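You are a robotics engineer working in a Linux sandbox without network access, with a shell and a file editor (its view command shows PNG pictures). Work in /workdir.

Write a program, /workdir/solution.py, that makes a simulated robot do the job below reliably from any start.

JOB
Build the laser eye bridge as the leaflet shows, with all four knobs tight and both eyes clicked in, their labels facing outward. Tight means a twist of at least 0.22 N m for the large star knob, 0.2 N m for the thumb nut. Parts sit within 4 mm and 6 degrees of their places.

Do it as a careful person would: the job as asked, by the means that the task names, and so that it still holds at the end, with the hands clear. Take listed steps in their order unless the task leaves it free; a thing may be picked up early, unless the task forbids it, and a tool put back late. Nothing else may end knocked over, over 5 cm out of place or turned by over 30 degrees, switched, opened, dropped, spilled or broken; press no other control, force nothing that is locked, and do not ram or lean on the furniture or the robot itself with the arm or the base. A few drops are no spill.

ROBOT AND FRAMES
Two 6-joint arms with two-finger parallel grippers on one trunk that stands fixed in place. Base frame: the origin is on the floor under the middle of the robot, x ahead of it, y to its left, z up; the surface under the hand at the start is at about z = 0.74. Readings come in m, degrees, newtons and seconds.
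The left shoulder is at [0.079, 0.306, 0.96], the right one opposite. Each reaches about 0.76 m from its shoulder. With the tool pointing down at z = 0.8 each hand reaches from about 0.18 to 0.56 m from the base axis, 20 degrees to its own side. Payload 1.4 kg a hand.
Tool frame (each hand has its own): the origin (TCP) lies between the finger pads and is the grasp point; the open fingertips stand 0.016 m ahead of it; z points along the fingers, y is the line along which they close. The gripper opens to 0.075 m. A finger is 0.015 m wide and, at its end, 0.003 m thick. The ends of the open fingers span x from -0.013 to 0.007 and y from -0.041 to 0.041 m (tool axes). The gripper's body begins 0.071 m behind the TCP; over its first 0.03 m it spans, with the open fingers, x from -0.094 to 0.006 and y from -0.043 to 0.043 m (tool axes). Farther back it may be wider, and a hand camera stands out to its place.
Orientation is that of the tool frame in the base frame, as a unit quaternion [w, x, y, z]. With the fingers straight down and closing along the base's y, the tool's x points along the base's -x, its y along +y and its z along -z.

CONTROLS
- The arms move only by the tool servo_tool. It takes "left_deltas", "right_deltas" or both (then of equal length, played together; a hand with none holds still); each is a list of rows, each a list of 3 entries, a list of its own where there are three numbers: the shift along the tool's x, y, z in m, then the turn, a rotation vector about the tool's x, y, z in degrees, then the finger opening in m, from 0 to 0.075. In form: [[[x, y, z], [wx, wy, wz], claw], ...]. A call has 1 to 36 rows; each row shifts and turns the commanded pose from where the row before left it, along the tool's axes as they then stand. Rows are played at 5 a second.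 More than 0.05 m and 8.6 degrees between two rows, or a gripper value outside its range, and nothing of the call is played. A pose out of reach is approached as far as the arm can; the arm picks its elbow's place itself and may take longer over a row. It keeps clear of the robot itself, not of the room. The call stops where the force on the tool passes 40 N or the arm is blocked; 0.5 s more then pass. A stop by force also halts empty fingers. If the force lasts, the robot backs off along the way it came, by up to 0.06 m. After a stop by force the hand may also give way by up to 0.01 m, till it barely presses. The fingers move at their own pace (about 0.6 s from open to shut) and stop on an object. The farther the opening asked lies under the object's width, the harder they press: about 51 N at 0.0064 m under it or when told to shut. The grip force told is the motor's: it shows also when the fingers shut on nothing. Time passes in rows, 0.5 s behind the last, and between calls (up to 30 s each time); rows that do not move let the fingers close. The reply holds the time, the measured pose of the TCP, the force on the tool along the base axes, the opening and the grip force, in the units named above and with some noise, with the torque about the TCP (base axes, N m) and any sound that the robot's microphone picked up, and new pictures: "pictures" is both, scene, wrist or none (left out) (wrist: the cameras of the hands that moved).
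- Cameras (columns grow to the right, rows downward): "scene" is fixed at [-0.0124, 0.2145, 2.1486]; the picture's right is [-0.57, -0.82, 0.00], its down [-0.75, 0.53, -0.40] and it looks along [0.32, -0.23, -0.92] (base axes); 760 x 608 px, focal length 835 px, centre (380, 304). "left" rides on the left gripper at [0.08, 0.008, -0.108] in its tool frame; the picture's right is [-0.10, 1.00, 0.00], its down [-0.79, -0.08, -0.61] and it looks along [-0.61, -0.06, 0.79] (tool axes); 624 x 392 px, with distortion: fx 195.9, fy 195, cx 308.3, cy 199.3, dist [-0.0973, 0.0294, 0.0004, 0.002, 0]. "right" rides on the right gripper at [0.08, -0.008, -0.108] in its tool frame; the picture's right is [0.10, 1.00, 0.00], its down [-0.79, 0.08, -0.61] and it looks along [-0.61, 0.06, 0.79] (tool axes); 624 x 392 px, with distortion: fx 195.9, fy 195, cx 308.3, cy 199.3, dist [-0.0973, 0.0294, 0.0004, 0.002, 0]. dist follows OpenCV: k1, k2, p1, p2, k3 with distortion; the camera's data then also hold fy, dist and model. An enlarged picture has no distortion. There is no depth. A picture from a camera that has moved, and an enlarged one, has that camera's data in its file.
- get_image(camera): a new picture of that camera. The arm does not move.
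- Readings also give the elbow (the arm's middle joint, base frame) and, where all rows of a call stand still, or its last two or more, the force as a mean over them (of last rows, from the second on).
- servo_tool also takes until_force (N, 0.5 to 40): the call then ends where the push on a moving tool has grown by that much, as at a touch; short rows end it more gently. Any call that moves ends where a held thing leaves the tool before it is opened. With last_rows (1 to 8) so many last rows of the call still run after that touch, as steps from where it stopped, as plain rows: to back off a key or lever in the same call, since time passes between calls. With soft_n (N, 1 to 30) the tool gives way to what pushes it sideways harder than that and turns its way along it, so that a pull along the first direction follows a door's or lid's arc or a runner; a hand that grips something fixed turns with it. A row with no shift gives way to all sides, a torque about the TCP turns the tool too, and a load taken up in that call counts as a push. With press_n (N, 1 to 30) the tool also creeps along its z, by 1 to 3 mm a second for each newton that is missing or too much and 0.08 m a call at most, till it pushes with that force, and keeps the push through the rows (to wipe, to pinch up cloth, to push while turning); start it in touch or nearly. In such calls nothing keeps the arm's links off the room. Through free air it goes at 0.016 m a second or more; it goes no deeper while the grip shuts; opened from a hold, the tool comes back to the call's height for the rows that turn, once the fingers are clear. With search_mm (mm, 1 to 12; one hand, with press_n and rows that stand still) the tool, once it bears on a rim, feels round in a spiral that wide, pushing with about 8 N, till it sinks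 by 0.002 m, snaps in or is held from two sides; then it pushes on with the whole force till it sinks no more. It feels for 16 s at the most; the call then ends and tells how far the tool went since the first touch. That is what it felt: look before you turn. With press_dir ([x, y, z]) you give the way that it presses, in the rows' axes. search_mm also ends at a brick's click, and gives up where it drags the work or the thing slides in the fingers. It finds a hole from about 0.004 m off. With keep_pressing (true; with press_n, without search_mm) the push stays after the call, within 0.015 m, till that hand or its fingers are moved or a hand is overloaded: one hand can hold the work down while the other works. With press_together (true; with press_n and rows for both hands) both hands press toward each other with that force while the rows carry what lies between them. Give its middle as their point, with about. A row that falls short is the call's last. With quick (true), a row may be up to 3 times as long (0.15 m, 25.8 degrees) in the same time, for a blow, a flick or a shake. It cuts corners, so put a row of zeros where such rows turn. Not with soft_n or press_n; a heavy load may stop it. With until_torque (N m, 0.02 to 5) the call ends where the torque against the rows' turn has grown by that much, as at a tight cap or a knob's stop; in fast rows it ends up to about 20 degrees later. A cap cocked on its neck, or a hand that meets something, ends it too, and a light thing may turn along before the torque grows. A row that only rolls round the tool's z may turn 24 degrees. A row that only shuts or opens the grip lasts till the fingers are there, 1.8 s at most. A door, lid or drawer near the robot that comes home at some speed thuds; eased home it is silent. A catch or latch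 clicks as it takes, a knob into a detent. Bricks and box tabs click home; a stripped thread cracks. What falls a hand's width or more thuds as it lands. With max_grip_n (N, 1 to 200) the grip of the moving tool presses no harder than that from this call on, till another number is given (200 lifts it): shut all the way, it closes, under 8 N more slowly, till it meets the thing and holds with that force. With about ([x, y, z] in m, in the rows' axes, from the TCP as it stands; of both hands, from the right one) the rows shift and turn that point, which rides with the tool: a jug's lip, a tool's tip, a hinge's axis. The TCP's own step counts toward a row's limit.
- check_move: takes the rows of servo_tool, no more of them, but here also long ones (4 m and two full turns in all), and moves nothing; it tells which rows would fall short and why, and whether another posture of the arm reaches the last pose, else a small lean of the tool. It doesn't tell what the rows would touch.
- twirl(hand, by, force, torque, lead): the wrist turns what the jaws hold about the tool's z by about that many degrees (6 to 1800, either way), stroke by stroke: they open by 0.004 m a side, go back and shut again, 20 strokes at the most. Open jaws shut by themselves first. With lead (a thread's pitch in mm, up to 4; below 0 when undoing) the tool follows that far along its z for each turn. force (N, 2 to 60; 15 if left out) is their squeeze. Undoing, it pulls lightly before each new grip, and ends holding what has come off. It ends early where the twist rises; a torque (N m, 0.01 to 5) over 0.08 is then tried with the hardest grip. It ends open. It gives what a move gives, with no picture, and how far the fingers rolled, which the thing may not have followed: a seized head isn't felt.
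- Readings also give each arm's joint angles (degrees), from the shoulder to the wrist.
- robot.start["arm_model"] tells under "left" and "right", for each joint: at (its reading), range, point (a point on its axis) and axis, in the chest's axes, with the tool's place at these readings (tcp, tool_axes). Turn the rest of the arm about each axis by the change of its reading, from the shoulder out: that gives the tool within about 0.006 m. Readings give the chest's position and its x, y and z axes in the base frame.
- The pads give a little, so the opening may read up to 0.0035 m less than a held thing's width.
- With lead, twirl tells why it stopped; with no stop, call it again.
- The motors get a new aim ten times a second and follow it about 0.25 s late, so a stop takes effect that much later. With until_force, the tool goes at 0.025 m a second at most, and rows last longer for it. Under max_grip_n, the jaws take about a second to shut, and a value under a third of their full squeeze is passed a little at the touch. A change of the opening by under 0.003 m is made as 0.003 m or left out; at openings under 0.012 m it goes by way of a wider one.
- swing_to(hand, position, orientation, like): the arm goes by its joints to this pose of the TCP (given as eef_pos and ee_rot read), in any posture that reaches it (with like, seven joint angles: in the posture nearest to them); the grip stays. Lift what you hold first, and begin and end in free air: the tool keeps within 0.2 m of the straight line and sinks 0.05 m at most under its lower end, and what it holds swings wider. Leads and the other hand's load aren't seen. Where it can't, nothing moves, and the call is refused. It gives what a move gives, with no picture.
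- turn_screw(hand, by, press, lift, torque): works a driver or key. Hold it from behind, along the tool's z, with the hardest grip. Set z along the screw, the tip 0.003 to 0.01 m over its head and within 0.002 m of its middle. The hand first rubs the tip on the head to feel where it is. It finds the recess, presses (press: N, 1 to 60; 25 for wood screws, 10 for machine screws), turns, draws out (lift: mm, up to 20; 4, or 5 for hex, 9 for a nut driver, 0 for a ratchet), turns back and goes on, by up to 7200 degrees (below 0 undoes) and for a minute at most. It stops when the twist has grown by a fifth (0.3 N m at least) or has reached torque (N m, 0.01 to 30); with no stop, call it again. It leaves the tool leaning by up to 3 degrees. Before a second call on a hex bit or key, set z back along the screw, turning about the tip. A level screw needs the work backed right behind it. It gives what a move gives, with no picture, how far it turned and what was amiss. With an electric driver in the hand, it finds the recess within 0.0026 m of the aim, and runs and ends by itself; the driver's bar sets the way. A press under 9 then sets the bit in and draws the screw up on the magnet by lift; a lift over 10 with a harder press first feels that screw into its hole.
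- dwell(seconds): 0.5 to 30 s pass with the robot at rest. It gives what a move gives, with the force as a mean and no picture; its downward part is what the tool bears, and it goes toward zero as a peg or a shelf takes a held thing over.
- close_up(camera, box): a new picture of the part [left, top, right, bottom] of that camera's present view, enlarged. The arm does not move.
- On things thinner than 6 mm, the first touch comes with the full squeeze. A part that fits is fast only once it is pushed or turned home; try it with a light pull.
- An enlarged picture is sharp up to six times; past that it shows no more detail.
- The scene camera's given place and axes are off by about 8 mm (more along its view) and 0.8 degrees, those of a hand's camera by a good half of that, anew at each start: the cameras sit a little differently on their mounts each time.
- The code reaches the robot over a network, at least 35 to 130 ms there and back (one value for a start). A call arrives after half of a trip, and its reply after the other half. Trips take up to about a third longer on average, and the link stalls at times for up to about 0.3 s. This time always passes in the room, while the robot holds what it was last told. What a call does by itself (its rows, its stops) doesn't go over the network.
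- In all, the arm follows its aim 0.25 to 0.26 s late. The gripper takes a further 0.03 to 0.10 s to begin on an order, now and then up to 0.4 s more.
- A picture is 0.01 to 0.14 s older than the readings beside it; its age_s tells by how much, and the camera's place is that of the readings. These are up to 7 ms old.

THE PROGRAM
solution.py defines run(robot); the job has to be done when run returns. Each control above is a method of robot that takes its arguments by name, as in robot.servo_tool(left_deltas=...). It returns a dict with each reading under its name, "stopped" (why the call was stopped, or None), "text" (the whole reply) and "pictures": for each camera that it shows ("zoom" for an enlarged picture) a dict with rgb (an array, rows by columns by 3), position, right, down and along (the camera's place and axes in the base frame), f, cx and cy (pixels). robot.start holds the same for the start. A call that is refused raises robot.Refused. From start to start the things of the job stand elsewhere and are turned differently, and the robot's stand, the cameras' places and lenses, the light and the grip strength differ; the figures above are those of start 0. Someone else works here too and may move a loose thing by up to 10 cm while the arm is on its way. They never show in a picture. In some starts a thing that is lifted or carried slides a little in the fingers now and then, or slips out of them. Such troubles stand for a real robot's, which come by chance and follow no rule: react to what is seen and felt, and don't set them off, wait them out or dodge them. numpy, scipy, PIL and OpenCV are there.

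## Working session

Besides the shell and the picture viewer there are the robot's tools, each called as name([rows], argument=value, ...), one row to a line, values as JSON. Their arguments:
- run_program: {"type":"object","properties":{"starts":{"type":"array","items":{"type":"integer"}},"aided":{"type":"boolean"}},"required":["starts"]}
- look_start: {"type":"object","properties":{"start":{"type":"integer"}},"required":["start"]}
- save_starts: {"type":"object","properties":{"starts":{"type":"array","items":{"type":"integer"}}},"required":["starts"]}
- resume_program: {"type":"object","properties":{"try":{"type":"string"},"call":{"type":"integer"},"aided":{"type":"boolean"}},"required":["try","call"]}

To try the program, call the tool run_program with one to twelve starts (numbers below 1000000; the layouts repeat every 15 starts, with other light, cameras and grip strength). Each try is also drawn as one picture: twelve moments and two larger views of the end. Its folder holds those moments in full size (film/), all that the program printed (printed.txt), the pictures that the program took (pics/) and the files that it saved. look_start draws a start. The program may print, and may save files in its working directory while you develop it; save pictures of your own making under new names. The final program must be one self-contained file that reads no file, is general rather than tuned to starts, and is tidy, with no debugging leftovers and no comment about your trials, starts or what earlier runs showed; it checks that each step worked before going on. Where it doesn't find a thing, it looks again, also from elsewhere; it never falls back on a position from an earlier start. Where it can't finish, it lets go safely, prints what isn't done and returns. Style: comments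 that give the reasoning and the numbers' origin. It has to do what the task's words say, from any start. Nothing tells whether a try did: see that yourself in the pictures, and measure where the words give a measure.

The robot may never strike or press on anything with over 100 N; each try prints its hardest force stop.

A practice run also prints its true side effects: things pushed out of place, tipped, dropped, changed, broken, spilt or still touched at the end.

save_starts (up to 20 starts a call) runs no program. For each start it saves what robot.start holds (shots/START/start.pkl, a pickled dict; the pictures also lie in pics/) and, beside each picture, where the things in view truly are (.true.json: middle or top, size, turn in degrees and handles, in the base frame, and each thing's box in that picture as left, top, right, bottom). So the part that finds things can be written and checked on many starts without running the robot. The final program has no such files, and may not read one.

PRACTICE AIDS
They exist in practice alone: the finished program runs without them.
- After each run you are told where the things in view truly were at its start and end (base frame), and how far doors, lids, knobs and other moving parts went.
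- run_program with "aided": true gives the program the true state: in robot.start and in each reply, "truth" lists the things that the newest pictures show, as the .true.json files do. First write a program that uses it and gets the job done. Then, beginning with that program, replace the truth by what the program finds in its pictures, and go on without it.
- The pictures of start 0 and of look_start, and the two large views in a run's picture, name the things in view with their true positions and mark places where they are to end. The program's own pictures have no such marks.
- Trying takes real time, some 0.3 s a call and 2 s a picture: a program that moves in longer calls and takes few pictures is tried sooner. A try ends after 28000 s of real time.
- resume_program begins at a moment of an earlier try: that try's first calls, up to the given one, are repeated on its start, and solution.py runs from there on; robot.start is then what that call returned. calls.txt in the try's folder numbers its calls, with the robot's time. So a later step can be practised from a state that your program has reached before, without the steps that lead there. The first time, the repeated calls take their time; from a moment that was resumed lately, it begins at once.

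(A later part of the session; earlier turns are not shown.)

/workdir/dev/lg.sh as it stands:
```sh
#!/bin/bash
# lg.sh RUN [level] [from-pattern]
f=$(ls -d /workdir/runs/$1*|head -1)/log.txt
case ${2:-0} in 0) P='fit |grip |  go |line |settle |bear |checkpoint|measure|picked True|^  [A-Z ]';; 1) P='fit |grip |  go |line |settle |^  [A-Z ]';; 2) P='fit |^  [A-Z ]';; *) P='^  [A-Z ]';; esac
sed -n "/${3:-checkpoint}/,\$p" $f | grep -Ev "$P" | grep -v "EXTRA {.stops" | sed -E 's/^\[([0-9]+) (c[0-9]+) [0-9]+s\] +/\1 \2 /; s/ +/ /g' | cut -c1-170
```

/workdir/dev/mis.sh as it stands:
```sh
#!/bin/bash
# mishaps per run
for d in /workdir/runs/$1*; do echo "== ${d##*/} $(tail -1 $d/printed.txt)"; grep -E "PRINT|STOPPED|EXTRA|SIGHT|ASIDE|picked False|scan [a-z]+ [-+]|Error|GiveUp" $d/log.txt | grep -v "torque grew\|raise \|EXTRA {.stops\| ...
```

run_program(starts=[119,120,121,122,123,124,125,126,127,128])

```text
start 119: the program ran to its end; ended at 2425 s after 1380 calls; force stops 1, the hardest at 42 N; side effects: none; picture: runs/057_start119/film.png
truly, at the start (base frame, m): cross bar middle [0.66, -0.146, 0.754], turned 75.0 degrees; bridge post middle [0.63, 0.22, 0.823], turned -90.0 degrees; height spacer middle [0.379, -0.112, 0.749], turned 121.0 degrees; sensor hanger middle [0.411, -0.263, 0.769], turned -25.0 degrees; bridge post middle [0.63, 0.16, 0.823], turned -90.0 degrees; height spacer middle [0.586, 0.073, 0.749], turned 58.0 degrees; sensor hanger middle [0.396, -0.353, 0.769], turned -38.0 degrees; reflector strip middle [0.709, -0.538, 0.748], turned -50.0 degrees; large star knob middle [0.355, 0.193, 0.753], turned -133.0 degrees; thumb nut middle [0.563, -0.03, 0.753], turned -134.0 degrees; laser eye middle [0.371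, -0.174, 0.748], turned -95.0 degrees; large star knob middle [0.285, -0.041, 0.753], turned 89.0 degrees; thumb nut middle [0.561, 0.27, 0.753], turned 133.0 degrees; laser eye middle [0.455, -0.554, 0.748], turned 95.0 degrees
truly, at the end (base frame, m): cross bar middle [0.505, -0.1, 0.893], turned 90.0 degrees; bridge post middle [0.505, -0.225, 0.827], turned -91.0 degrees; height spacer middle [0.505, -0.226, 0.87], turned 35.0 degrees; sensor hanger middle [0.494, -0.055, 0.87], turned -90.0 degrees; bridge post middle [0.505, 0.025, 0.827], turned -91.0 degrees; height spacer middle [0.505, 0.024, 0.87], turned 55.0 degrees; sensor hanger middle [0.493, -0.144, 0.87], turned -90.0 degrees; reflector strip middle [0.483, -0.1, 0.756], turned 90.0 degrees; large star knob middle [0.505, 0.025, 0.908], turned -72.0 degrees; thumb nut middle [0.505, -0.145, 0.912], turned -128.0 degrees; laser eye middle [0.482, -0.144, 0.87], turned -90.0 degrees; large star knob middle [0.505, -0.225, 0.908], turned -18.0 degrees; thumb nut middle [0.505, -0.055, 0.912], turned 115.0 degrees; laser eye middle [0.482, -0.055, 0.87], turned -90.0 degrees
done 14

start 120: the program ran to its end; ended at 2338 s after 1365 calls; force stops 0; side effects: none; picture: runs/057_start120/film.png
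truly, at the start (base frame, m): cross bar middle [0.665, -0.28, 0.754], turned -100.0 degrees; bridge post middle [0.63, 0.22, 0.823], turned -90.0 degrees; height spacer middle [0.45, 0.337, 0.749], turned -55.0 degrees; sensor hanger middle [0.31, -0.345, 0.769], turned -74.0 degrees; bridge post middle [0.63, 0.16, 0.823], turned -90.0 degrees; height spacer middle [0.31, 0.256, 0.749], turned -21.0 degrees; sensor hanger middle [0.319, -0.466, 0.769], turned -38.0 degrees; reflector strip middle [0.45, -0.437, 0.748], turned -104.0 degrees; large star knob middle [0.672, 0.023, 0.753], turned 63.0 degrees; thumb nut middle [0.553, 0.244, 0.753], turned -95.0 degrees; laser eye middle [0.558, -0.557, 0.748], turned -10.0 degrees; large star knob middle [0.461, 0.251, 0.753], turned 108.0 degrees; thumb nut middle [0.309, 0.096, 0.753], turned -121.0 degrees; laser eye middle [0.414, -0.272, 0.748], turned -101.0 degrees
truly, at the end (base frame, m): cross bar middle [0.505, -0.101, 0.893], turned -90.0 degrees; bridge post middle [0.505, -0.225, 0.827], turned -91.0 degrees; height spacer middle [0.505, 0.024, 0.87], turned 98.0 degrees; sensor hanger middle [0.493, -0.056, 0.87], turned -90.0 degrees; bridge post middle [0.505, 0.025, 0.827], turned -91.0 degrees; height spacer middle [0.506, -0.225, 0.87], turned -84.0 degrees; sensor hanger middle [0.493, -0.145, 0.87], turned -90.0 degrees; reflector strip middle [0.483, -0.1, 0.756], turned -90.0 degrees; large star knob middle [0.505, 0.025, 0.908], turned 47.0 degrees; thumb nut middle [0.505, -0.056, 0.912], turned -124.0 degrees; laser eye middle [0.482, -0.056, 0.87], turned -90.0 degrees; large star knob middle [0.505, -0.225, 0.908], turned 66.0 degrees; thumb nut middle [0.505, -0.146, 0.912], turned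 176.0 degrees; laser eye middle [0.482, -0.145, 0.87], turned -90.0 degrees
done 14

start 121: the program ran to its end; ended at 2371 s after 1388 calls; force stops 0; side effects: none; picture: runs/057_start121/film.png
truly, at the start (base frame, m): cross bar middle [0.523, -0.354, 0.754], turned -1.0 degrees; bridge post middle [0.63, 0.32, 0.823], turned -90.0 degrees; height spacer middle [0.587, 0.391, 0.749], turned -44.0 degrees; sensor hanger middle [0.442, -0.227, 0.769], turned -179.0 degrees; bridge post middle [0.63, 0.26, 0.823], turned -90.0 degrees; height spacer middle [0.734, 0.27, 0.749], turned 52.0 degrees; sensor hanger middle [0.353, -0.022, 0.769], turned 118.0 degrees; reflector strip middle [0.713, -0.452, 0.748], turned -174.0 degrees; large star knob middle [0.425, -0.02, 0.753], turned -99.0 degrees; thumb nut middle [0.434, 0.263, 0.753], turned -108.0 degrees; laser eye middle [0.36, -0.243, 0.748], turned 156.0 degrees; large star knob middle [0.349, 0.432, 0.753], turned -78.0 degrees; thumb nut middle [0.581, 0.16, 0.753], turned -92.0 degrees; laser eye middle [0.598, -0.122, 0.748], turned 33.0 degrees
truly, at the end (base frame, m): cross bar middle [0.505, 0.0, 0.893], turned 90.0 degrees; bridge post middle [0.505, -0.125, 0.827], turned -91.0 degrees; height spacer middle [0.505, -0.125, 0.87], turned -102.0 degrees; sensor hanger middle [0.494, -0.046, 0.87], turned -90.0 degrees; bridge post middle [0.505, 0.125, 0.827], turned -91.0 degrees; height spacer middle [0.504, 0.125, 0.87], turned 11.0 degrees; sensor hanger middle [0.493, 0.045, 0.87], turned -90.0 degrees; reflector strip middle [0.482, 0.0, 0.756], turned -90.0 degrees; large star knob middle [0.505, -0.125, 0.908], turned -66.0 degrees; thumb nut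 middle [0.505, 0.045, 0.912], turned 175.0 degrees; laser eye middle [0.482, -0.046, 0.87], turned -90.0 degrees; large star knob middle [0.505, 0.125, 0.908], turned -48.0 degrees; thumb nut middle [0.505, -0.045, 0.912], turned -64.0 degrees; laser eye middle [0.482, 0.045, 0.87], turned -90.0 degrees
done 14

start 122: the program ran to its end; ended at 2271 s after 1370 calls; force stops 0; side effects: none; picture: runs/057_start122/film.png
truly, at the start (base frame, m): cross bar middle [0.675, -0.198, 0.754], turned 86.0 degrees; bridge post middle [0.63, 0.32, 0.823], turned -90.0 degrees; height spacer middle [0.357, 0.082, 0.749], turned -174.0 degrees; sensor hanger middle [0.536, -0.247, 0.769], turned -32.0 degrees; bridge post middle [0.63, 0.26, 0.823], turned -90.0 degrees; height spacer middle [0.604, 0.416, 0.749], turned 30.0 degrees; sensor hanger middle [0.564, -0.13, 0.769], turned 123.0 degrees; reflector strip middle [0.389, -0.473, 0.748], turned 136.0 degrees; large star knob middle [0.486, 0.276, 0.753], turned -149.0 degrees; thumb nut middle [0.432, 0.082, 0.753], turned 0.0 degrees; laser eye middle [0.237, -0.171, 0.748], turned 25.0 degrees; large star knob middle [0.535, 0.358, 0.753], turned -169.0 degrees; thumb nut middle [0.562, 0.231, 0.753], turned 74.0 degrees; laser eye middle [0.356, -0.147, 0.748], turned 157.0 degrees
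truly, at the end (base frame, m): cross bar middle [0.505, 0.0, 0.893], turned 90.0 degrees; bridge post middle [0.505, -0.125, 0.827], turned -91.0 degrees; height spacer middle [0.505, -0.125, 0.87], turned 138.0 degrees; sensor hanger middle [0.493, -0.046, 0.87], turned -90.0 degrees; bridge post middle [0.505, 0.125, 0.827], turned -91.0 degrees; height spacer middle [0.504, 0.125, 0.87], turned -1.0 degrees; sensor hanger middle [0.493, 0.045, 0.87], turned -90.0 degrees; reflector strip middle [0.483, 0.0, 0.756], turned -90.0 degrees; large star knob middle [0.505, 0.125, 0.908], turned 177.0 degrees; thumb nut middle [0.504, 0.044, 0.912], turned 6.0 degrees; laser eye middle [0.482, -0.047, 0.87], turned -90.0 degrees; large star knob middle [0.505, -0.125, 0.908], turned 110.0 degrees; thumb nut middle [0.505, -0.045, 0.912], turned 55.0 degrees; laser eye middle [0.481, 0.045, 0.87], turned -89.0 degrees
done 14

start 123: the program ran to its end; ended at 2245 s after 1311 calls; force stops 0; side effects: none; picture: runs/057_start123/film.png
truly, at the start (base frame, m): cross bar middle [0.628, -0.046, 0.754], turned 86.0 degrees; bridge post middle [0.63, 0.37, 0.823], turned -90.0 degrees; height spacer middle [0.396, 0.048, 0.749], turned 169.0 degrees; sensor hanger middle [0.735, -0.189, 0.769], turned 142.0 degrees; bridge post middle [0.63, 0.31, 0.823], turned -90.0 degrees; height spacer middle [0.531, 0.45, 0.749], turned -49.0 degrees; sensor hanger middle [0.421, -0.384, 0.769], turned 2.0 degrees; reflector strip middle [0.52, -0.203, 0.748], turned 162.0 degrees; large star knob middle [0.438, 0.19, 0.753], turned 134.0 degrees; thumb nut middle [0.373, 0.35, 0.753], turned -90.0 degrees; laser eye middle [0.622, -0.456, 0.748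], turned -18.0 degrees; large star knob middle [0.607, 0.185, 0.753], turned 132.0 degrees; thumb nut middle [0.372, 0.395, 0.753], turned 167.0 degrees; laser eye middle [0.516, -0.415, 0.748], turned 144.0 degrees
truly, at the end (base frame, m): cross bar middle [0.505, 0.049, 0.893], turned 90.0 degrees; bridge post middle [0.505, 0.175, 0.827], turned -91.0 degrees; height spacer middle [0.505, -0.075, 0.87], turned 141.0 degrees; sensor hanger middle [0.494, 0.093, 0.87], turned -90.0 degrees; bridge post middle [0.505, -0.075, 0.827], turned 179.0 degrees; height spacer middle [0.505, 0.174, 0.87], turned -94.0 degrees; sensor hanger middle [0.494, 0.004, 0.87], turned -90.0 degrees; reflector strip middle [0.483, 0.05, 0.756], turned -90.0 degrees; large star knob middle [0.505, -0.075, 0.908], turned 107.0 degrees; thumb nut middle [0.505, 0.004, 0.912], turned -65.0 degrees; laser eye middle [0.482, 0.093, 0.87], turned -90.0 degrees; large star knob middle [0.505, 0.175, 0.908], turned 131.0 degrees; thumb nut middle [0.505, 0.094, 0.912], turned -176.0 degrees; laser eye middle [0.482, 0.004, 0.87], turned -90.0 degrees
done 14

start 124: the program ran to its end; ended at 2359 s after 1359 calls; force stops 0; side effects: none; picture: runs/057_start124/film.png
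truly, at the start (base frame, m): cross bar middle [0.616, -0.102, 0.754], turned 83.0 degrees; bridge post middle [0.63, 0.32, 0.823], turned -90.0 degrees; height spacer middle [0.563, 0.277, 0.749], turned 45.0 degrees; sensor hanger middle [0.419, -0.14, 0.769], turned -75.0 degrees; bridge post middle [0.63, 0.26, 0.823], turned -90.0 degrees; height spacer middle [0.564, 0.164, 0.749], turned 34.0 degrees; sensor hanger middle [0.432, -0.324, 0.769], turned -168.0 degrees; reflector strip middle [0.328, -0.421, 0.748], turned -14.0 degrees; large star knob middle [0.339, 0.06, 0.753], turned -18.0 degrees; thumb nut middle [0.471, 0.47, 0.753], turned -156.0 degrees; laser eye middle [0.582, -0.392, 0.748], turned -98.0 degrees; large star knob middle [0.567, 0.081, 0.753], turned 12.0 degrees; thumb nut middle [0.398, 0.384, 0.753], turned 160.0 degrees; laser eye middle [0.704, -0.262, 0.748], turned 173.0 degrees
truly, at the end (base frame, m): cross bar middle [0.505, 0.0, 0.893], turned 90.0 degrees; bridge post middle [0.505, -0.125, 0.827], turned -91.0 degrees; height spacer middle [0.505, -0.125, 0.87], turned 13.0 degrees; sensor hanger middle [0.493, 0.045, 0.87], turned -90.0 degrees; bridge post middle [0.505, 0.125, 0.827], turned -91.0 degrees; height spacer middle [0.505, 0.124, 0.87], turned -7.0 degrees; sensor hanger middle [0.494, -0.045, 0.87], turned -90.0 degrees; reflector strip middle [0.483, 0.0, 0.756], turned 90.0 degrees; large star knob middle [0.505, -0.125, 0.908], turned -69.0 degrees; thumb nut middle [0.505, -0.045, 0.912], turned 173.0 degrees; laser eye middle [0.482, -0.045, 0.87], turned -90.0 degrees; large star knob middle [0.505, 0.125, 0.908], turned 10.0 degrees; thumb nut middle [0.505, 0.045, 0.912], turned 176.0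 degrees; laser eye middle [0.482, 0.045, 0.87], turned -89.0 degrees
done 14

start 125: the program ran to its end; ended at 2325 s after 1349 calls; force stops 0; side effects: none; picture: runs/057_start125/film.png
truly, at the start (base frame, m): cross bar middle [0.619, -0.218, 0.754], turned -67.0 degrees; bridge post middle [0.63, 0.42, 0.823], turned -90.0 degrees; height spacer middle [0.574, 0.131, 0.749], turned -69.0 degrees; sensor hanger middle [0.583, -0.406, 0.769], turned -148.0 degrees; bridge post middle [0.63, 0.36, 0.823], turned -90.0 degrees; height spacer middle [0.276, 0.366, 0.749], turned 129.0 degrees; sensor hanger middle [0.262, 0.053, 0.769], turned 70.0 degrees; reflector strip middle [0.436, -0.24, 0.748], turned 176.0 degrees; large star knob middle [0.583, 0.275, 0.753], turned 101.0 degrees; thumb nut middle [0.624, 0.223, 0.753], turned 16.0 degrees; laser eye middle [0.342, -0.061, 0.748], turned 79.0 degrees; large star knob middle [0.418, 0.556, 0.753], turned -55.0 degrees; thumb nut middle [0.555, 0.34, 0.753], turned -128.0 degrees; laser eye middle [0.395, -0.173, 0.748], turned -107.0 degrees
truly, at the end (base frame, m): cross bar middle [0.505, 0.099, 0.893], turned -90.0 degrees; bridge post middle [0.505, 0.225, 0.827], turned -91.0 degrees; sensor hanger middle [0.494, 0.055, 0.87], turned -90.0 degrees; bridge post middle [0.505, -0.025, 0.827], turned 179.0 degrees; height spacer middle [0.505, 0.224, 0.87], turned -18.0 degrees; sensor hanger middle [0.494, 0.144, 0.87], turned -90.0 degrees; reflector strip middle [0.483, 0.1, 0.756], turned -90.0 degrees; large star knob middle [0.505, 0.225, 0.908], turned 77.0 degrees; thumb nut middle [0.505, 0.144, 0.912], turned 19.0 degrees; laser eye middle [0.482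, 0.055, 0.87], turned -89.0 degrees; large star knob middle [0.505, -0.025, 0.908], turned -134.0 degrees; thumb nut middle [0.505, 0.054, 0.912], turned -175.0 degrees; laser eye middle [0.482, 0.144, 0.87], turned -90.0 degrees
done 14

start 126: the program ran to its end; ended at 2299 s after 1381 calls; force stops 0; side effects: none; picture: runs/057_start126/film.png
truly, at the start (base frame, m): cross bar middle [0.619, -0.233, 0.754], turned -87.0 degrees; bridge post middle [0.63, 0.27, 0.823], turned -90.0 degrees; height spacer middle [0.408, -0.043, 0.749], turned 44.0 degrees; sensor hanger middle [0.756, -0.32, 0.769], turned -125.0 degrees; bridge post middle [0.63, 0.21, 0.823], turned -90.0 degrees; height spacer middle [0.672, 0.084, 0.749], turned 17.0 degrees; sensor hanger middle [0.362, -0.464, 0.769], turned -42.0 degrees; reflector strip middle [0.675, -0.447, 0.748], turned -81.0 degrees; large star knob middle [0.436, 0.423, 0.753], turned 68.0 degrees; thumb nut middle [0.283, 0.147, 0.753], turned 177.0 degrees; laser eye middle [0.47, -0.495, 0.748], turned 70.0 degrees; large star knob middle [0.597, 0.076, 0.753], turned 16.0 degrees; thumb nut middle [0.551, 0.28, 0.753], turned -154.0 degrees; laser eye middle [0.545, -0.31, 0.748], turned -12.0 degrees
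truly, at the end (base frame, m): cross bar middle [0.505, -0.05, 0.893], turned -90.0 degrees; bridge post middle [0.505, -0.175, 0.827], turned -91.0 degrees; height spacer middle [0.505, -0.176, 0.87], turned 19.0 degrees; sensor hanger middle [0.493, -0.005, 0.87], turned -90.0 degrees; bridge post middle [0.505, 0.075, 0.827], turned -91.0 degrees; height spacer middle [0.504, 0.075, 0.87], turned 7.0 degrees; sensor hanger middle [0.494, -0.095, 0.87], turned -90.0 degrees; reflector strip middle [0.483, -0.05, 0.756], turned 90.0 degrees; large star knob middle [0.505, -0.175, 0.908], turned -67.0 degrees; thumb nut middle [0.505, -0.095, 0.912], turned 116.0 degrees; laser eye middle [0.482, -0.095, 0.87], turned -90.0 degrees; large star knob middle [0.505, 0.075, 0.908], turned 51.0 degrees; thumb nut middle [0.505, -0.005, 0.912], turned 178.0 degrees; laser eye middle [0.482, -0.005, 0.87], turned -89.0 degrees
done 14

start 127: the program ran to its end; ended at 2567 s after 1580 calls; force stops 0; side effects: none; picture: runs/057_start127/film.png
truly, at the start (base frame, m): cross bar middle [0.626, -0.08, 0.754], turned 75.0 degrees; bridge post middle [0.63, 0.27, 0.823], turned -90.0 degrees; height spacer middle [0.552, 0.299, 0.749], turned -128.0 degrees; sensor hanger middle [0.442, -0.122, 0.769], turned -86.0 degrees; bridge post middle [0.63, 0.21, 0.823], turned -90.0 degrees; height spacer middle [0.343, 0.282, 0.749], turned -56.0 degrees; sensor hanger middle [0.602, -0.322, 0.769], turned -30.0 degrees; reflector strip middle [0.338, -0.34, 0.748], turned 55.0 degrees; large star knob middle [0.419, 0.047, 0.753], turned 86.0 degrees; thumb nut middle [0.627, 0.343, 0.753], turned -20.0 degrees; laser eye middle [0.371,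 -0.228, 0.748], turned 122.0 degrees; large star knob middle [0.421, 0.218, 0.753], turned 2.0 degrees; thumb nut middle [0.476, 0.34, 0.753], turned 88.0 degrees; laser eye middle [0.534, -0.424, 0.748], turned 47.0 degrees
truly, at the end (base frame, m): cross bar middle [0.505, -0.05, 0.893], turned 90.0 degrees; bridge post middle [0.505, -0.175, 0.827], turned -91.0 degrees; height spacer middle [0.504, 0.074, 0.87], turned -173.0 degrees; sensor hanger middle [0.493, -0.096, 0.87], turned -90.0 degrees; bridge post middle [0.505, 0.075, 0.827], turned -91.0 degrees; height spacer middle [0.504, -0.175, 0.87], turned -77.0 degrees; sensor hanger middle [0.493, -0.005, 0.87], turned -90.0 degrees; reflector strip middle [0.482, -0.05, 0.756], turned -90.0 degrees; large star knob middle [0.505, -0.175, 0.908], turned 105.0 degrees; thumb nut middle [0.505, -0.005, 0.912], turned -44.0 degrees; laser eye middle [0.482, -0.096, 0.87], turned -90.0 degrees; large star knob middle [0.505, 0.075, 0.908], turned 61.0 degrees; thumb nut middle [0.505, -0.095, 0.912], turned 108.0 degrees; laser eye middle [0.482, -0.005, 0.87], turned -90.0 degrees
done 14

start 128: the program ran to its end; ended at 2250 s after 1345 calls; force stops 0; side effects: none; picture: runs/057_start128/film.png
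truly, at the start (base frame, m): cross bar middle [0.345, 0.086, 0.754], turned -84.0 degrees; bridge post middle [0.63, 0.42, 0.823], turned -90.0 degrees; height spacer middle [0.564, 0.223, 0.749], turned 147.0 degrees; sensor hanger middle [0.489, -0.425, 0.769], turned -51.0 degrees; bridge post middle [0.63, 0.36, 0.823], turned -90.0 degrees; height spacer middle [0.679, 0.275, 0.749], turned 72.0 degrees; sensor hanger middle [0.455, -0.103, 0.769], turned -22.0 degrees; reflector strip middle [0.443, -0.286, 0.748], turned 69.0 degrees; large star knob middle [0.426, 0.11, 0.753], turned -17.0 degrees; thumb nut middle [0.525, 0.43, 0.753], turned -111.0 degrees; laser eye middle [0.762, -0.323, 0.748], turned -75.0 degrees; large star knob middle [0.579, 0.173, 0.753], turned 83.0 degrees; thumb nut middle [0.741, 0.272, 0.753], turned 42.0 degrees; laser eye middle [0.556, -0.092, 0.748], turned -113.0 degrees
truly, at the end (base frame, m): cross bar middle [0.504, 0.099, 0.893], turned -90.0 degrees; bridge post middle [0.505, 0.225, 0.827], turned -92.0 degrees; height spacer middle [0.505, 0.225, 0.87], turned 153.0 degrees; sensor hanger middle [0.493, 0.145, 0.87], turned -90.0 degrees; bridge post middle [0.505, -0.025, 0.827], turned 179.0 degrees; height spacer middle [0.504, -0.025, 0.87], turned 34.0 degrees; sensor hanger middle [0.493, 0.054, 0.87], turned -90.0 degrees; reflector strip middle [0.483, 0.1, 0.756], turned 90.0 degrees; large star knob middle [0.505, -0.025, 0.908], turned -12.0 degrees; thumb nut middle [0.504, 0.054, 0.912], turned 171.0 degrees; laser eye middle [0.481, 0.145, 0.87], turned -90.0 degrees; large star knob middle [0.505, 0.225, 0.908], turned 139.0 degrees; thumb nut middle [0.504, 0.144, 0.912], turned -21.0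 degrees; laser eye middle [0.481, 0.054, 0.87], turned -90.0 degrees
done 14
```

```bash
cd /workdir; dev/mis.sh 056 82; dev/mis.sh 057 82; grep -n "STOPPED" runs/057_start119/log.txt | grep -v "torque grew" | cut -c1-250
```

```text
== 056_start117 done 14
c219 SIGHT post True [-2.39 -0.02 5.61 | 0.34 0.19 -0.00] pic 105
c332 STOPPED servo_tool stopped in row 7 (right hand): the held thing left the tool
c333 the right hand did not get there (stopped in row 7 (right hand): the held thing left the tool
c339 scan scene +cross bar [591. -81. 748.] up[ 0. -1. -0.]
c350 the cross bar cannot be made out in the hand x8
c379 ASIDE cross bar
c396 scan scene +cross bar [ 233. -199. 748.] up[0. 0. 1.]
c400 SIGHT cross bar False [0.00 0.00 0.00 | 0.00 0.00 0.00] pic 0
c404 scan scene +cross bar [ 317. -232. 748.] up[0. 0. 1.]
c878 SIGHT hanger False [0.00 0.00 0.00 | 0.00 0.00 0.00] pic 0
c882 scan scene +hanger [440. -96. 759.] up[ 0. -0. 1.]
c1346 EXTRA {'heard': 'snap'}
c1360 SIGHT laser eye True [6.65 1.52 -0.63 | -0.77 0.78 -0.81] pic 841
c1473 EXTRA {'heard': 'snap'}
== 056_start118 done 14
c288 STOPPED servo_tool stopped in row 6 (right hand): the held thing left the tool
c289 the right hand did not get there (stopped in row 6 (right hand): the held thing left the tool
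c294 scan scene +cross bar [ 631. -232. 748.] up[-0. -0. 1.]
c1249 EXTRA {'heard': 'snap'} x2
== 057_start119 done 14
c192 STOPPED servo_tool stopped in row 7 (left hand): the force on the tool passed its limit at 42 N (the readings are from after the stop)
c193 the left hand did not get there (stopped in row 7 (left hand): the force on the tool passed its limit at 42 N (the readings are from after the st
c195 STOPPED servo_tool stopped in row 3 (left hand): the held thing left the tool
c196 the left hand did not get there (stopped in row 3 (left hand): the held thing left the tool
c204 scan scene +post [631. 161. 811.] up[-0. 0. 1.]
c1266 EXTRA {'heard': 'snap'} x2
== 057_start120 done 14
c1205 SIGHT laser eye True [6.27 1.07 -0.57 | 0.05 -0.35 -0.04] pic 535
c1251 EXTRA {'heard': 'snap'}
c1259 SIGHT laser eye True [7.00 0.89 2.60 | 0.07 0.21 0.35] pic 584
c1358 EXTRA {'heard': 'snap'}
== 057_start121 done 14
c134 SIGHT post True [0.50 -6.19 -1.54 | -0.19 0.70 -0.00] pic 44
c176 SIGHT post True [6.73 0.62 -2.30 | 0.16 0.11 0.00] pic 74
c655 SIGHT hanger False [0.00 0.00 0.00 | 0.00 0.00 0.00] pic 0
c663 scan scene +hanger [346. 38. 759.] up[-0. 0. 1.]
c689 the hanger has slid in the fingers x2
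c1238 SIGHT laser eye True [2.07 7.64 1.20 | 0.45 -0.18 0.18] pic 529
c1281 EXTRA {'heard': 'snap'} x2
== 057_start122 done 14
c258 the spacer has slid in the fingers
c1284 EXTRA {'heard': 'snap'} x2
== 057_start123 done 14
c1204 EXTRA {'heard': 'snap'} x2
== 057_start124 done 14
c1258 EXTRA {'heard': 'snap'} x2
== 057_start125 done 14
c1188 the laser eye has slid in the fingers
c1267 EXTRA {'heard': 'snap'} x2
== 057_start126 done 14
c1296 EXTRA {'heard': 'snap'} x2
== 057_start127 done 14
c874 EXTRA {'heard': 'thud'}
c886 the thumb nut does not sit in its place
c892 SIGHT thumb nut False [0.00 0.00 0.00 | 0.00 0.00 0.00] pic 0
c898 scan scene +thumb nut [ 672. -171. 752.] up[-0.9 0.5 -0. ]
c1078 the thumb nut cannot be made out in the hand
c1082 the thumb nut has slid in the fingers
c1086 the thumb nut cannot be made out in the hand x6
c1107 ASIDE thumb nut
c1128 scan scene +thumb nut [ 325. -140. 751.] up[-0.9 0.5 -0. ]
c1475 EXTRA {'heard': 'snap'} x2
== 057_start128 done 14
c1257 EXTRA {'heard': 'snap'} x2
162:[321 c192 452s] STOPPED servo_tool stopped in row 7 (left hand): the force on the tool passed its limit at 42 N (the readings are from after the stop); the commanded pose is now the measured one
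165:[326 c195 456s] STOPPED servo_tool stopped in row 3 (left hand): the held thing left the tool; the commanded pose is now the measured one
```

```bash
cd /workdir && sed -n 148,175p runs/057_start119/log.txt | cut -c1-210; echo; cat dev/seg.sh; dev/seg.sh 057_start127 3 835 890 190
```

```text
[310 c183 442s]   go left [-13.  45.  62.  32.   5.   5.] err [-0.45 -0.23  0.55 -0.63 -0.23 -0.36] 8s
[310 c184 442s]     fit post q 1.13 n 155 [-0.44 -1.22 -0.19 | 0.01 -0.05 0.00] pic 73
[310 c184 442s]    settle [0.24 2.80 0.00 | 0.17 0.16 0.04] -> [0.24 2.80 0.00 | 0.17 0.16 0.04] True 0
[313 c185 443s]    line  err [-1.00 -0.29 0.13 | 0.09 0.04 -0.17] F [0.2, -0.5, 2.8] sag [-0.03  0.01 -0.15 -0.22  0.06  0.07]
[313 c186 444s]     fit post q 0.98 n 111 [0.33 -0.22 -2.47 | 0.15 0.09 -0.00] pic 74
[313 c186 444s]    settle [-0.47 -0.52 0.00 | 0.25 0.16 -0.13] -> [-0.47 -0.52 0.00 | 0.25 0.16 -0.13] True 0
[315 c187 445s]    line  err [0.78 -0.15 0.72 | -0.00 0.10 0.06] F [-0.5, 1.1, 0.8] sag [-0.03  0.07 -0.32 -0.08  0.05  0.05]
[315 c187 445s]    settle [0.78 -0.15 0.72 | -0.00 0.10 0.06] -> [0.78 -0.15 0.72 | -0.00 0.10 0.06] True 0
[315 c188 445s]     fit post q 1.16 n 111 [0.61 -0.09 -1.12 | 0.17 0.07 0.00] pic 75
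[316 c189 446s]    grip 0.0 -> 18.1 51.9 moved [0.89 0.29 -0.29 | 0.09 -0.33 0.12]
[318 c190 448s]    line  err [-5.56 2.06 -12.67 | 0.47 1.85 0.07] F [0.7, -0.4, 1.1] sag [-0.03  0.29 -0.11  0.26  0.05  0.05]
[318 c191 449s]     fit post q 0.72 n 68 [-6.47 1.92 -1.36 | 1.06 3.71 0.73] pic 76
[318 c191 449s]   picked True moved [0.58 -1.64 1.44 | 0.24 0.05 -0.00] in hand pinch [ 0.08 -0.14 86.5 ]
[318 c191 449s] === checkpoint 191 post held
[321 c192 452s] STOPPED servo_tool stopped in row 7 (left hand): the force on the tool passed its limit at 42 N (the readings are from after the stop); the commanded pose is now the measured one
[322 c193 452s] PRINT Step not done, as the left hand did not get there (stopped in row 7 (left hand): the force on the tool passed its limit at 42 N (the readings are from after the stop); the commanded pose i
[323 c194 453s] === checkpoint 194 post held
[326 c195 456s] STOPPED servo_tool stopped in row 3 (left hand): the held thing left the tool; the commanded pose is now the measured one
[326 c196 456s] PRINT Step not done, as the left hand did not get there (stopped in row 3 (left hand): the held thing left the tool; the commanded pose is now the measured one); trying again.
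[328 c197 457s] === checkpoint 197 post
[328 c197 457s] === checkpoint 197 post
[328 c199 459s]     fit post q 0.00 n 0 [0.00 0.00 0.00 | 0.00 0.00 0.00] pic 77
[328 c200 459s]     fit post q 0.00 n 0 [0.00 0.00 0.00 | 0.00 0.00 0.00] pic 78
[328 c201 461s]   scan scene
[334 c202 463s]   go left [52.  5. 96. 69.  1.  7.] err [-0.34  0.44 -0.47  0.52  0.09 -0.23] 6s
[334 c204 465s]     fit post q 1.18 n 153 [-0.71 -0.35 -0.33 | -0.08 0.29 0.00] pic 79
[334 c204 465s]   scan scene +post [631. 161. 811.] up[-0.  0.  1.]
[334 c204 466s] PICK post [631.07 161.11 811.38] left cost 1.4 tilt 40 open 37 pinch [-0. -0. 88.]

#!/bin/bash
# seg.sh RUN_startS level from to
/workdir/dev/lg.sh $1 $2 | awk -v a=$3 -v b=$4 '{c=substr($2,2)+0; if(c>=a&&c<=b){$1="";print}}' | sed -E 's/ seat-nominal.*//' | cut -c1-${5:-150}
 c836 settle [1.67 -0.29 3.23 | -0.02 -0.50 0.04] -> [-0.28 -0.17 -1.43 | 0.49 -0.40 0.29] False 3
 c837 fit thumb nut q 0.74 n 172 [-0.40 0.01 -0.84 | -0.06 0.63 0.15] pic 383
 c838 grip 0.0 -> 23.4 59.7 moved [1.37 0.67 -0.21 | 0.29 -0.51 0.08]
 c839 line err [0.24 0.11 3.26 | -0.04 0.14 0.02] F [1.9, 1.4, -2.6] sag [ 0.05 -0.02 -0.35 0.57 0.02 0.25]
 c840 fit thumb nut q 0.61 n 107 [0.29 -0.20 0.21 | -0.14 -0.40 0.05] pic 384
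 c841 fit thumb nut q 0.61 n 152 [0.28 -0.20 0.18 | 0.01 -0.19 0.52] pic 385
 c841 fit thumb nut q 0.09 n 20 [5.46 7.00 0.61 | 6.08 -5.68 0.32] pic 387
 c841 fit thumb nut q 0.61 n 152 [0.28 -0.20 0.18 | 0.01 -0.19 0.52] pic 389
 c841 fit thumb nut q 0.61 n 131 [-1.04 1.25 0.03 | 1.25 1.11 -0.05] pic 391
 c841 fit thumb nut q 0.63 n 117 [-0.18 0.13 0.21 | -0.77 0.24 -1.37] pic 393
 c841 fit thumb nut q 0.52 n 104 [1.47 -1.76 0.08 | -1.36 -1.04 1.19] pic 395
 c841 fit thumb nut q 0.71 n 167 [1.85 -2.75 0.71 | -2.71 -3.02 0.99] pic 397
 c841 fit thumb nut q 0.61 n 151 [0.28 -0.19 0.18 | -0.01 -0.21 0.02] pic 399
 c841 picked True moved [0.96 0.86 -2.21 | -0.03 0.59 2.22] in hand pinch [-0.17 0.27 22.91]
 c841 === checkpoint 841 thumb nut held
 c842 go left [-46. 29. 85. 5. -14. -13.] err [ 0.24 -0.14 0.25 0.21 0.05 0.42] 6s
 c843 fit thumb nut q 0.71 n 132 [-0.09 -0.05 0.36 | -1.11 -1.13 -0.01] pic 401
 c844 fit thumb nut q 0.69 n 178 [-0.25 0.04 0.37 | -1.22 -0.93 1.46] pic 402
 c844 fit thumb nut q 0.00 n 0 [-0.00 -0.00 -0.00 | -0.00 -0.00 -0.00] pic 404
 c844 fit thumb nut q 0.62 n 158 [-1.74 0.89 0.15 | -1.23 0.74 2.94] pic 406
 c844 fit thumb nut q 0.69 n 178 [-0.25 0.04 0.37 | -1.22 -0.93 1.46] pic 408
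 c844 fit thumb nut q 0.67 n 125 [-0.10 0.30 0.56 | -1.53 -2.70 -2.48] pic 410
 c844 fit thumb nut q 0.62 n 140 [0.65 -1.37 -0.44 | -0.58 3.29 3.58] pic 412
 c844 fit thumb nut q 0.65 n 134 [2.85 -1.75 -0.05 | -0.97 -1.12 -4.05] pic 414
 c844 fit thumb nut q 0.71 n 180 [-0.16 0.02 0.34 | -0.96 -0.95 0.00] pic 416
 c845 line err [-0.46 0.14 -0.65 | -0.05 -0.13 -0.01] F [-1.5, 1.7, 0.9] sag [-0.03 -0.01 -0.14 0.21 0. 0.01]
 c847 fit thumb nut q 0.77 n 140 [-0.71 0.55 0.08 | -0.18 -0.33 -0.02] pic 418
 c847 fit seat q 0.59 n 364 [0.37 -1.42 -0.12 | -0.00 -0.00 0.27] pic 420
 c847 measure: part-home [-8.40 1.79 19.93 | -0.14 -0.19 -0.32] depth 9.0
 c848 line err [1.41 -1.20 1.54 | -0.35 -0.37 0.16] F [-3.6, 3.0, -0.8] sag [-0.04 0.02 -0.19 -0.04 -0.05 -0.02]
 c850 settle [1.58 -1.34 1.58 | -0.35 -0.37 0.16] -> [-0.18 0.14 -1.12 | -0.12 0.12 0.28] True 2
 c852 fit thumb nut q 0.80 n 175 [-0.38 0.29 0.04 | -0.19 0.07 -0.11] pic 422
 c852 fit seat q 0.52 n 415 [0.04 -0.93 0.04 | -0.00 0.00 -0.04] pic 424
 c852 measure: part-home [-0.22 -1.33 13.97 | -0.40 -0.28 -0.20] depth 9.0
 c853 settle [0.42 1.05 -0.97 | 0.12 -0.00 0.19] -> [-0.38 -0.39 -0.65 | -0.63 0.47 0.54] True 1
 c855 fit thumb nut q 0.78 n 167 [0.07 -0.05 0.05 | -0.25 -0.38 0.01] pic 426
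 c855 fit seat q 0.53 n 324 [0.37 -1.40 -0.35 | 0.00 0.00 0.19] pic 428
 c855 measure: part-home [0.29 0.62 14.14 | 0.06 -1.06 -0.80] depth 9.0
 c856 settle [-0.09 -0.90 -1.14 | -0.35 0.78 0.79] -> [0.07 -0.30 -1.14 | 0.28 0.45 0.27] True 1
 c858 fit thumb nut q 0.75 n 165 [-0.14 0.09 0.05 | -0.01 -0.14 -0.10] pic 430
 c858 fit seat q 0.55 n 358 [0.61 -0.97 -0.35 | 0.00 -0.00 0.24] pic 432
 c858 measure: part-home [-0.22 -0.40 14.14 | -0.60 -0.81 -0.47] depth 9.0
 c860 bear 2.5 err [-2.78 0.69 -0.80 | 0.35 0.31 -0.30] F [-4.7, 4.0, 3.4] tw 0.0 w 23.4
 c861 bear 2.5 err [2.12 -1.47 -0.36 | -0.26 -0.13 -0.18] F [4.4, -4.2, 1.9] tw -0.06 w 23.4
 c862 bear 2.5 err [-2.07 0.40 -0.83 | 0.33 0.25 -0.13] F [-4.8, 4.5, 3.1] tw -0.01 w 23.4
 c863 bear 2.5 err [2.92 -0.48 -0.26 | -0.17 -0.23 -0.19] F [4.4, -3.4, 1.4] tw -0.08 w 23.4
 c864 bear 2.5 err [-4.62 -2.07 -0.98 | -0.23 0.41 -0.60] F [-6.0, 3.0, 3.2] tw 0.05 w 23.4
 c865 bear 2.5 err [0.64 4.79 -0.66 | 0.78 -0.02 0.26] F [-4.2, 3.9, 3.4] tw -0.02 w 23.4
 c866 bear 2.5 err [-2.00 1.31 -0.85 | 0.41 0.09 -0.13] F [-0.6, -1.2, 2.8] tw 0.05 w 23.4
 c866 feel [-2.04 1.48 -0.87 | 0.41 0.09 -0.13]
 c868 fit thumb nut q 0.75 n 161 [-0.24 0.18 0.02 | 0.14 0.30 -0.07] pic 434
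 c868 fit seat q 0.62 n 415 [-0.34 -0.55 -1.64 | -0.00 0.00 0.04] pic 436
 c868 measure: part-home [2.41 -2.13 10.08 | -0.25 -0.78 -0.48] depth 9.0
 c869 line False err [1.32 -0.70 4.55 | -0.17 -0.22 0.16] F [1.2, 0.5, -3.2] sag [-0.04 0.13 -0.09 -0.01 0.11 0.1 ]
 c871 fit thumb nut q 0.77 n 164 [0.13 -0.13 0.05 | -0.22 -0.08 -0.08] pic 438
 c871 fit seat q 0.50 n 420 [0.03 -0.04 0.37 | -0.00 0.00 -0.01] pic 440
 c871 measure: part-home [0.73 -1.90 10.32 | -0.80 -0.00 119.31] depth 9.0
 c872 CAUGHT True
 c874 SOUND heard: thud
 c874 EXTRA {'heard': 'thud'}
 c874 grip 26.9 -> 26.4 0.2 moved [-0.18 -0.18 -0.00 | -0.00 0.00 -0.02]
 c876 grip 35.4 -> 35.4 0.1 moved [0.00 0.00 0.00 | 0.00 0.00 0.00]
 c878 fit seat q 0.57 n 363 [-0.18 -1.53 0.24 | -0.01 0.00 0.31] pic 442
 c878 fit thumb nut q 0.03 n 16 [-0.03 -0.02 -0.19 | 0.08 -0.10 0.02] pic 444
 c878 fit thumb nut q 0.04 n 17 [-0.03 -0.03 -0.21 | 0.11 -0.12 0.04] pic 446
 c878 fit thumb nut q 0.03 n 16 [-0.02 -0.01 -0.22 | 0.04 -0.07 -0.01] pic 448
 c878 fit thumb nut q 0.03 n 16 [0.02 0.01 0.32 | -0.03 0.07 -0.00] pic 450
 c878 fit thumb nut q 0.03 n 18 [-0.01 0.00 -0.19 | -0.01 -0.03 0.01] pic 452
 c878 fit thumb nut q 0.03 n 18 [0.02 0.01 0.33 | -0.02 0.07 -0.01] pic 454
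 c878 fit thumb nut q 0.02 n 5 [-0.04 0.08 -2.50 | -0.42 -0.44 -0.19] pic 456
 c878 fit thumb nut q 0.01 n 2 [-0.04 0.06 -2.11 | -0.27 -0.38 -0.17] pic 458
 c878 fit thumb nut q 0.02 n 6 [-0.08 0.03 -2.55 | -0.38 -0.48 0.17] pic 460
 c878 gauge thumb nut None [3.27 -4.10 10.64 | -0.88 -1.31 -0.75]
 c879 line err [2.23 -1.19 4.56 | -0.45 -0.46 0.45] F [0.7, -0.3, -2.0] sag [-0.04 0.14 -0.63 0.01 -0.1 -0.05]
 c881 grip 75.0 -> 75.0 0.0 moved [-0.57 -0.30 -0.25 | 0.05 0.04 -0.10]
 c881 go left [-54. 27. 95. 18. 5. 47.] err [-0.03 0.18 -0.41 0.04 -0.16 -0.09] 5s
 c883 fit seat q 0.69 n 300 [0.53 -2.21 -0.57 | 0.01 -0.00 0.17] pic 462
 c883 fit thumb nut q 0.10 n 55 [0.11 0.09 0.43 | -0.15 0.33 -0.22] pic 464
 c883 fit thumb nut q 0.08 n 36 [0.13 0.09 -0.04 | 0.28 0.14 -1.02] pic 466
 c883 fit thumb nut q 0.08 n 45 [0.08 0.09 0.08 | -0.36 0.26 0.51] pic 468
 c883 fit thumb nut q 0.11 n 52 [0.34 -0.18 4.67 | 0.20 0.84 0.17] pic 470
 c883 fit thumb nut q 0.06 n 35 [0.17 0.15 -0.35 | -0.41 0.33 0.32] pic 472
 c883 fit thumb nut q 0.07 n 42 [0.31 -0.19 4.32 | 0.21 0.70 0.41] pic 474
 c883 fit thumb nut q 0.09 n 25 [-1.33 -0.65 -4.55 | 1.95 -2.87 -0.02] pic 476
 c883 fit thumb nut q 0.07 n 23 [-0.50 -0.05 -4.00 | -0.09 -1.16 1.45] pic 478
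 c883 fit thumb nut q 0.07 n 38 [0.63 -0.32 8.42 | 0.76 1.38 -0.41] pic 480
 c883 gauge thumb nut None [3.27 -4.10 10.64 | -0.88 -1.31 -0.75]
 c884 go left [-57. 39. 75. 22. -14. 62.] err [ 0.2 0.31 -0.54 0.13 0.35 0.18] 4s
 c886 fit seat q 0.86 n 406 [-0.31 -1.03 -0.53 | -0.01 -0.00 0.22] pic 482
 c886 fit thumb nut q 0.09 n 39 [0.05 -1.53 4.36 | 1.46 -0.31 1.49] pic 484
 c886 fit thumb nut q 0.08 n 40 [0.39 0.18 0.57 | -0.28 0.76 0.12] pic 486
 c886 fit thumb nut q 0.10 n 43 [-0.79 -0.11 -1.55 | 0.25 -0.85 -0.46] pic 488
 c886 fit thumb nut q 0.24 n 62 [-5.06 -1.61 -6.92 | 1.94 -7.73 1.64] pic 490
 c886 fit thumb nut q 0.03 n 12 [0.19 0.06 0.30 | -0.01 0.24 -0.19] pic 492
 c886 fit thumb nut q 0.10 n 31 [-1.64 0.47 -5.07 | -1.23 -2.43 2.97] pic 494
 c886 fit thumb nut q 0.17 n 44 [-4.59 -2.29 -4.31 | 2.90 -6.11 1.17] pic 496
 c886 fit thumb nut q 0.06 n 20 [0.99 4.15 -5.79 | -5.48 1.67 1.85] pic 498
 c886 fit thumb nut q 0.07 n 24 [-3.91 -1.48 -5.00 | 2.33 -6.15 2.24] pic 500
 c886 gauge thumb nut None [3.27 -4.10 10.64 | -0.88 -1.31 -0.75]
 c886 PRINT Step not done, as the thumb nut does not sit in its place; trying again.
 c887 === checkpoint 887 thumb nut
 c888 scan scene
 c888 PICK thumb nut [494.69 -94.75 924.23] right cost 0.9 tilt 31 open 42 pinch [ 0. 0. 21.]
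 c889 go left [52. 5. 96. 69. 1. 7.] err [-0. -0.49 -0.16 -0.14 -0.16 -0.02] 8s
 c890 grip 42.2 -> 42.0 0.0 moved [-0.76 -0.56 -0.17 | 0.10 -0.08 -0.20]
```

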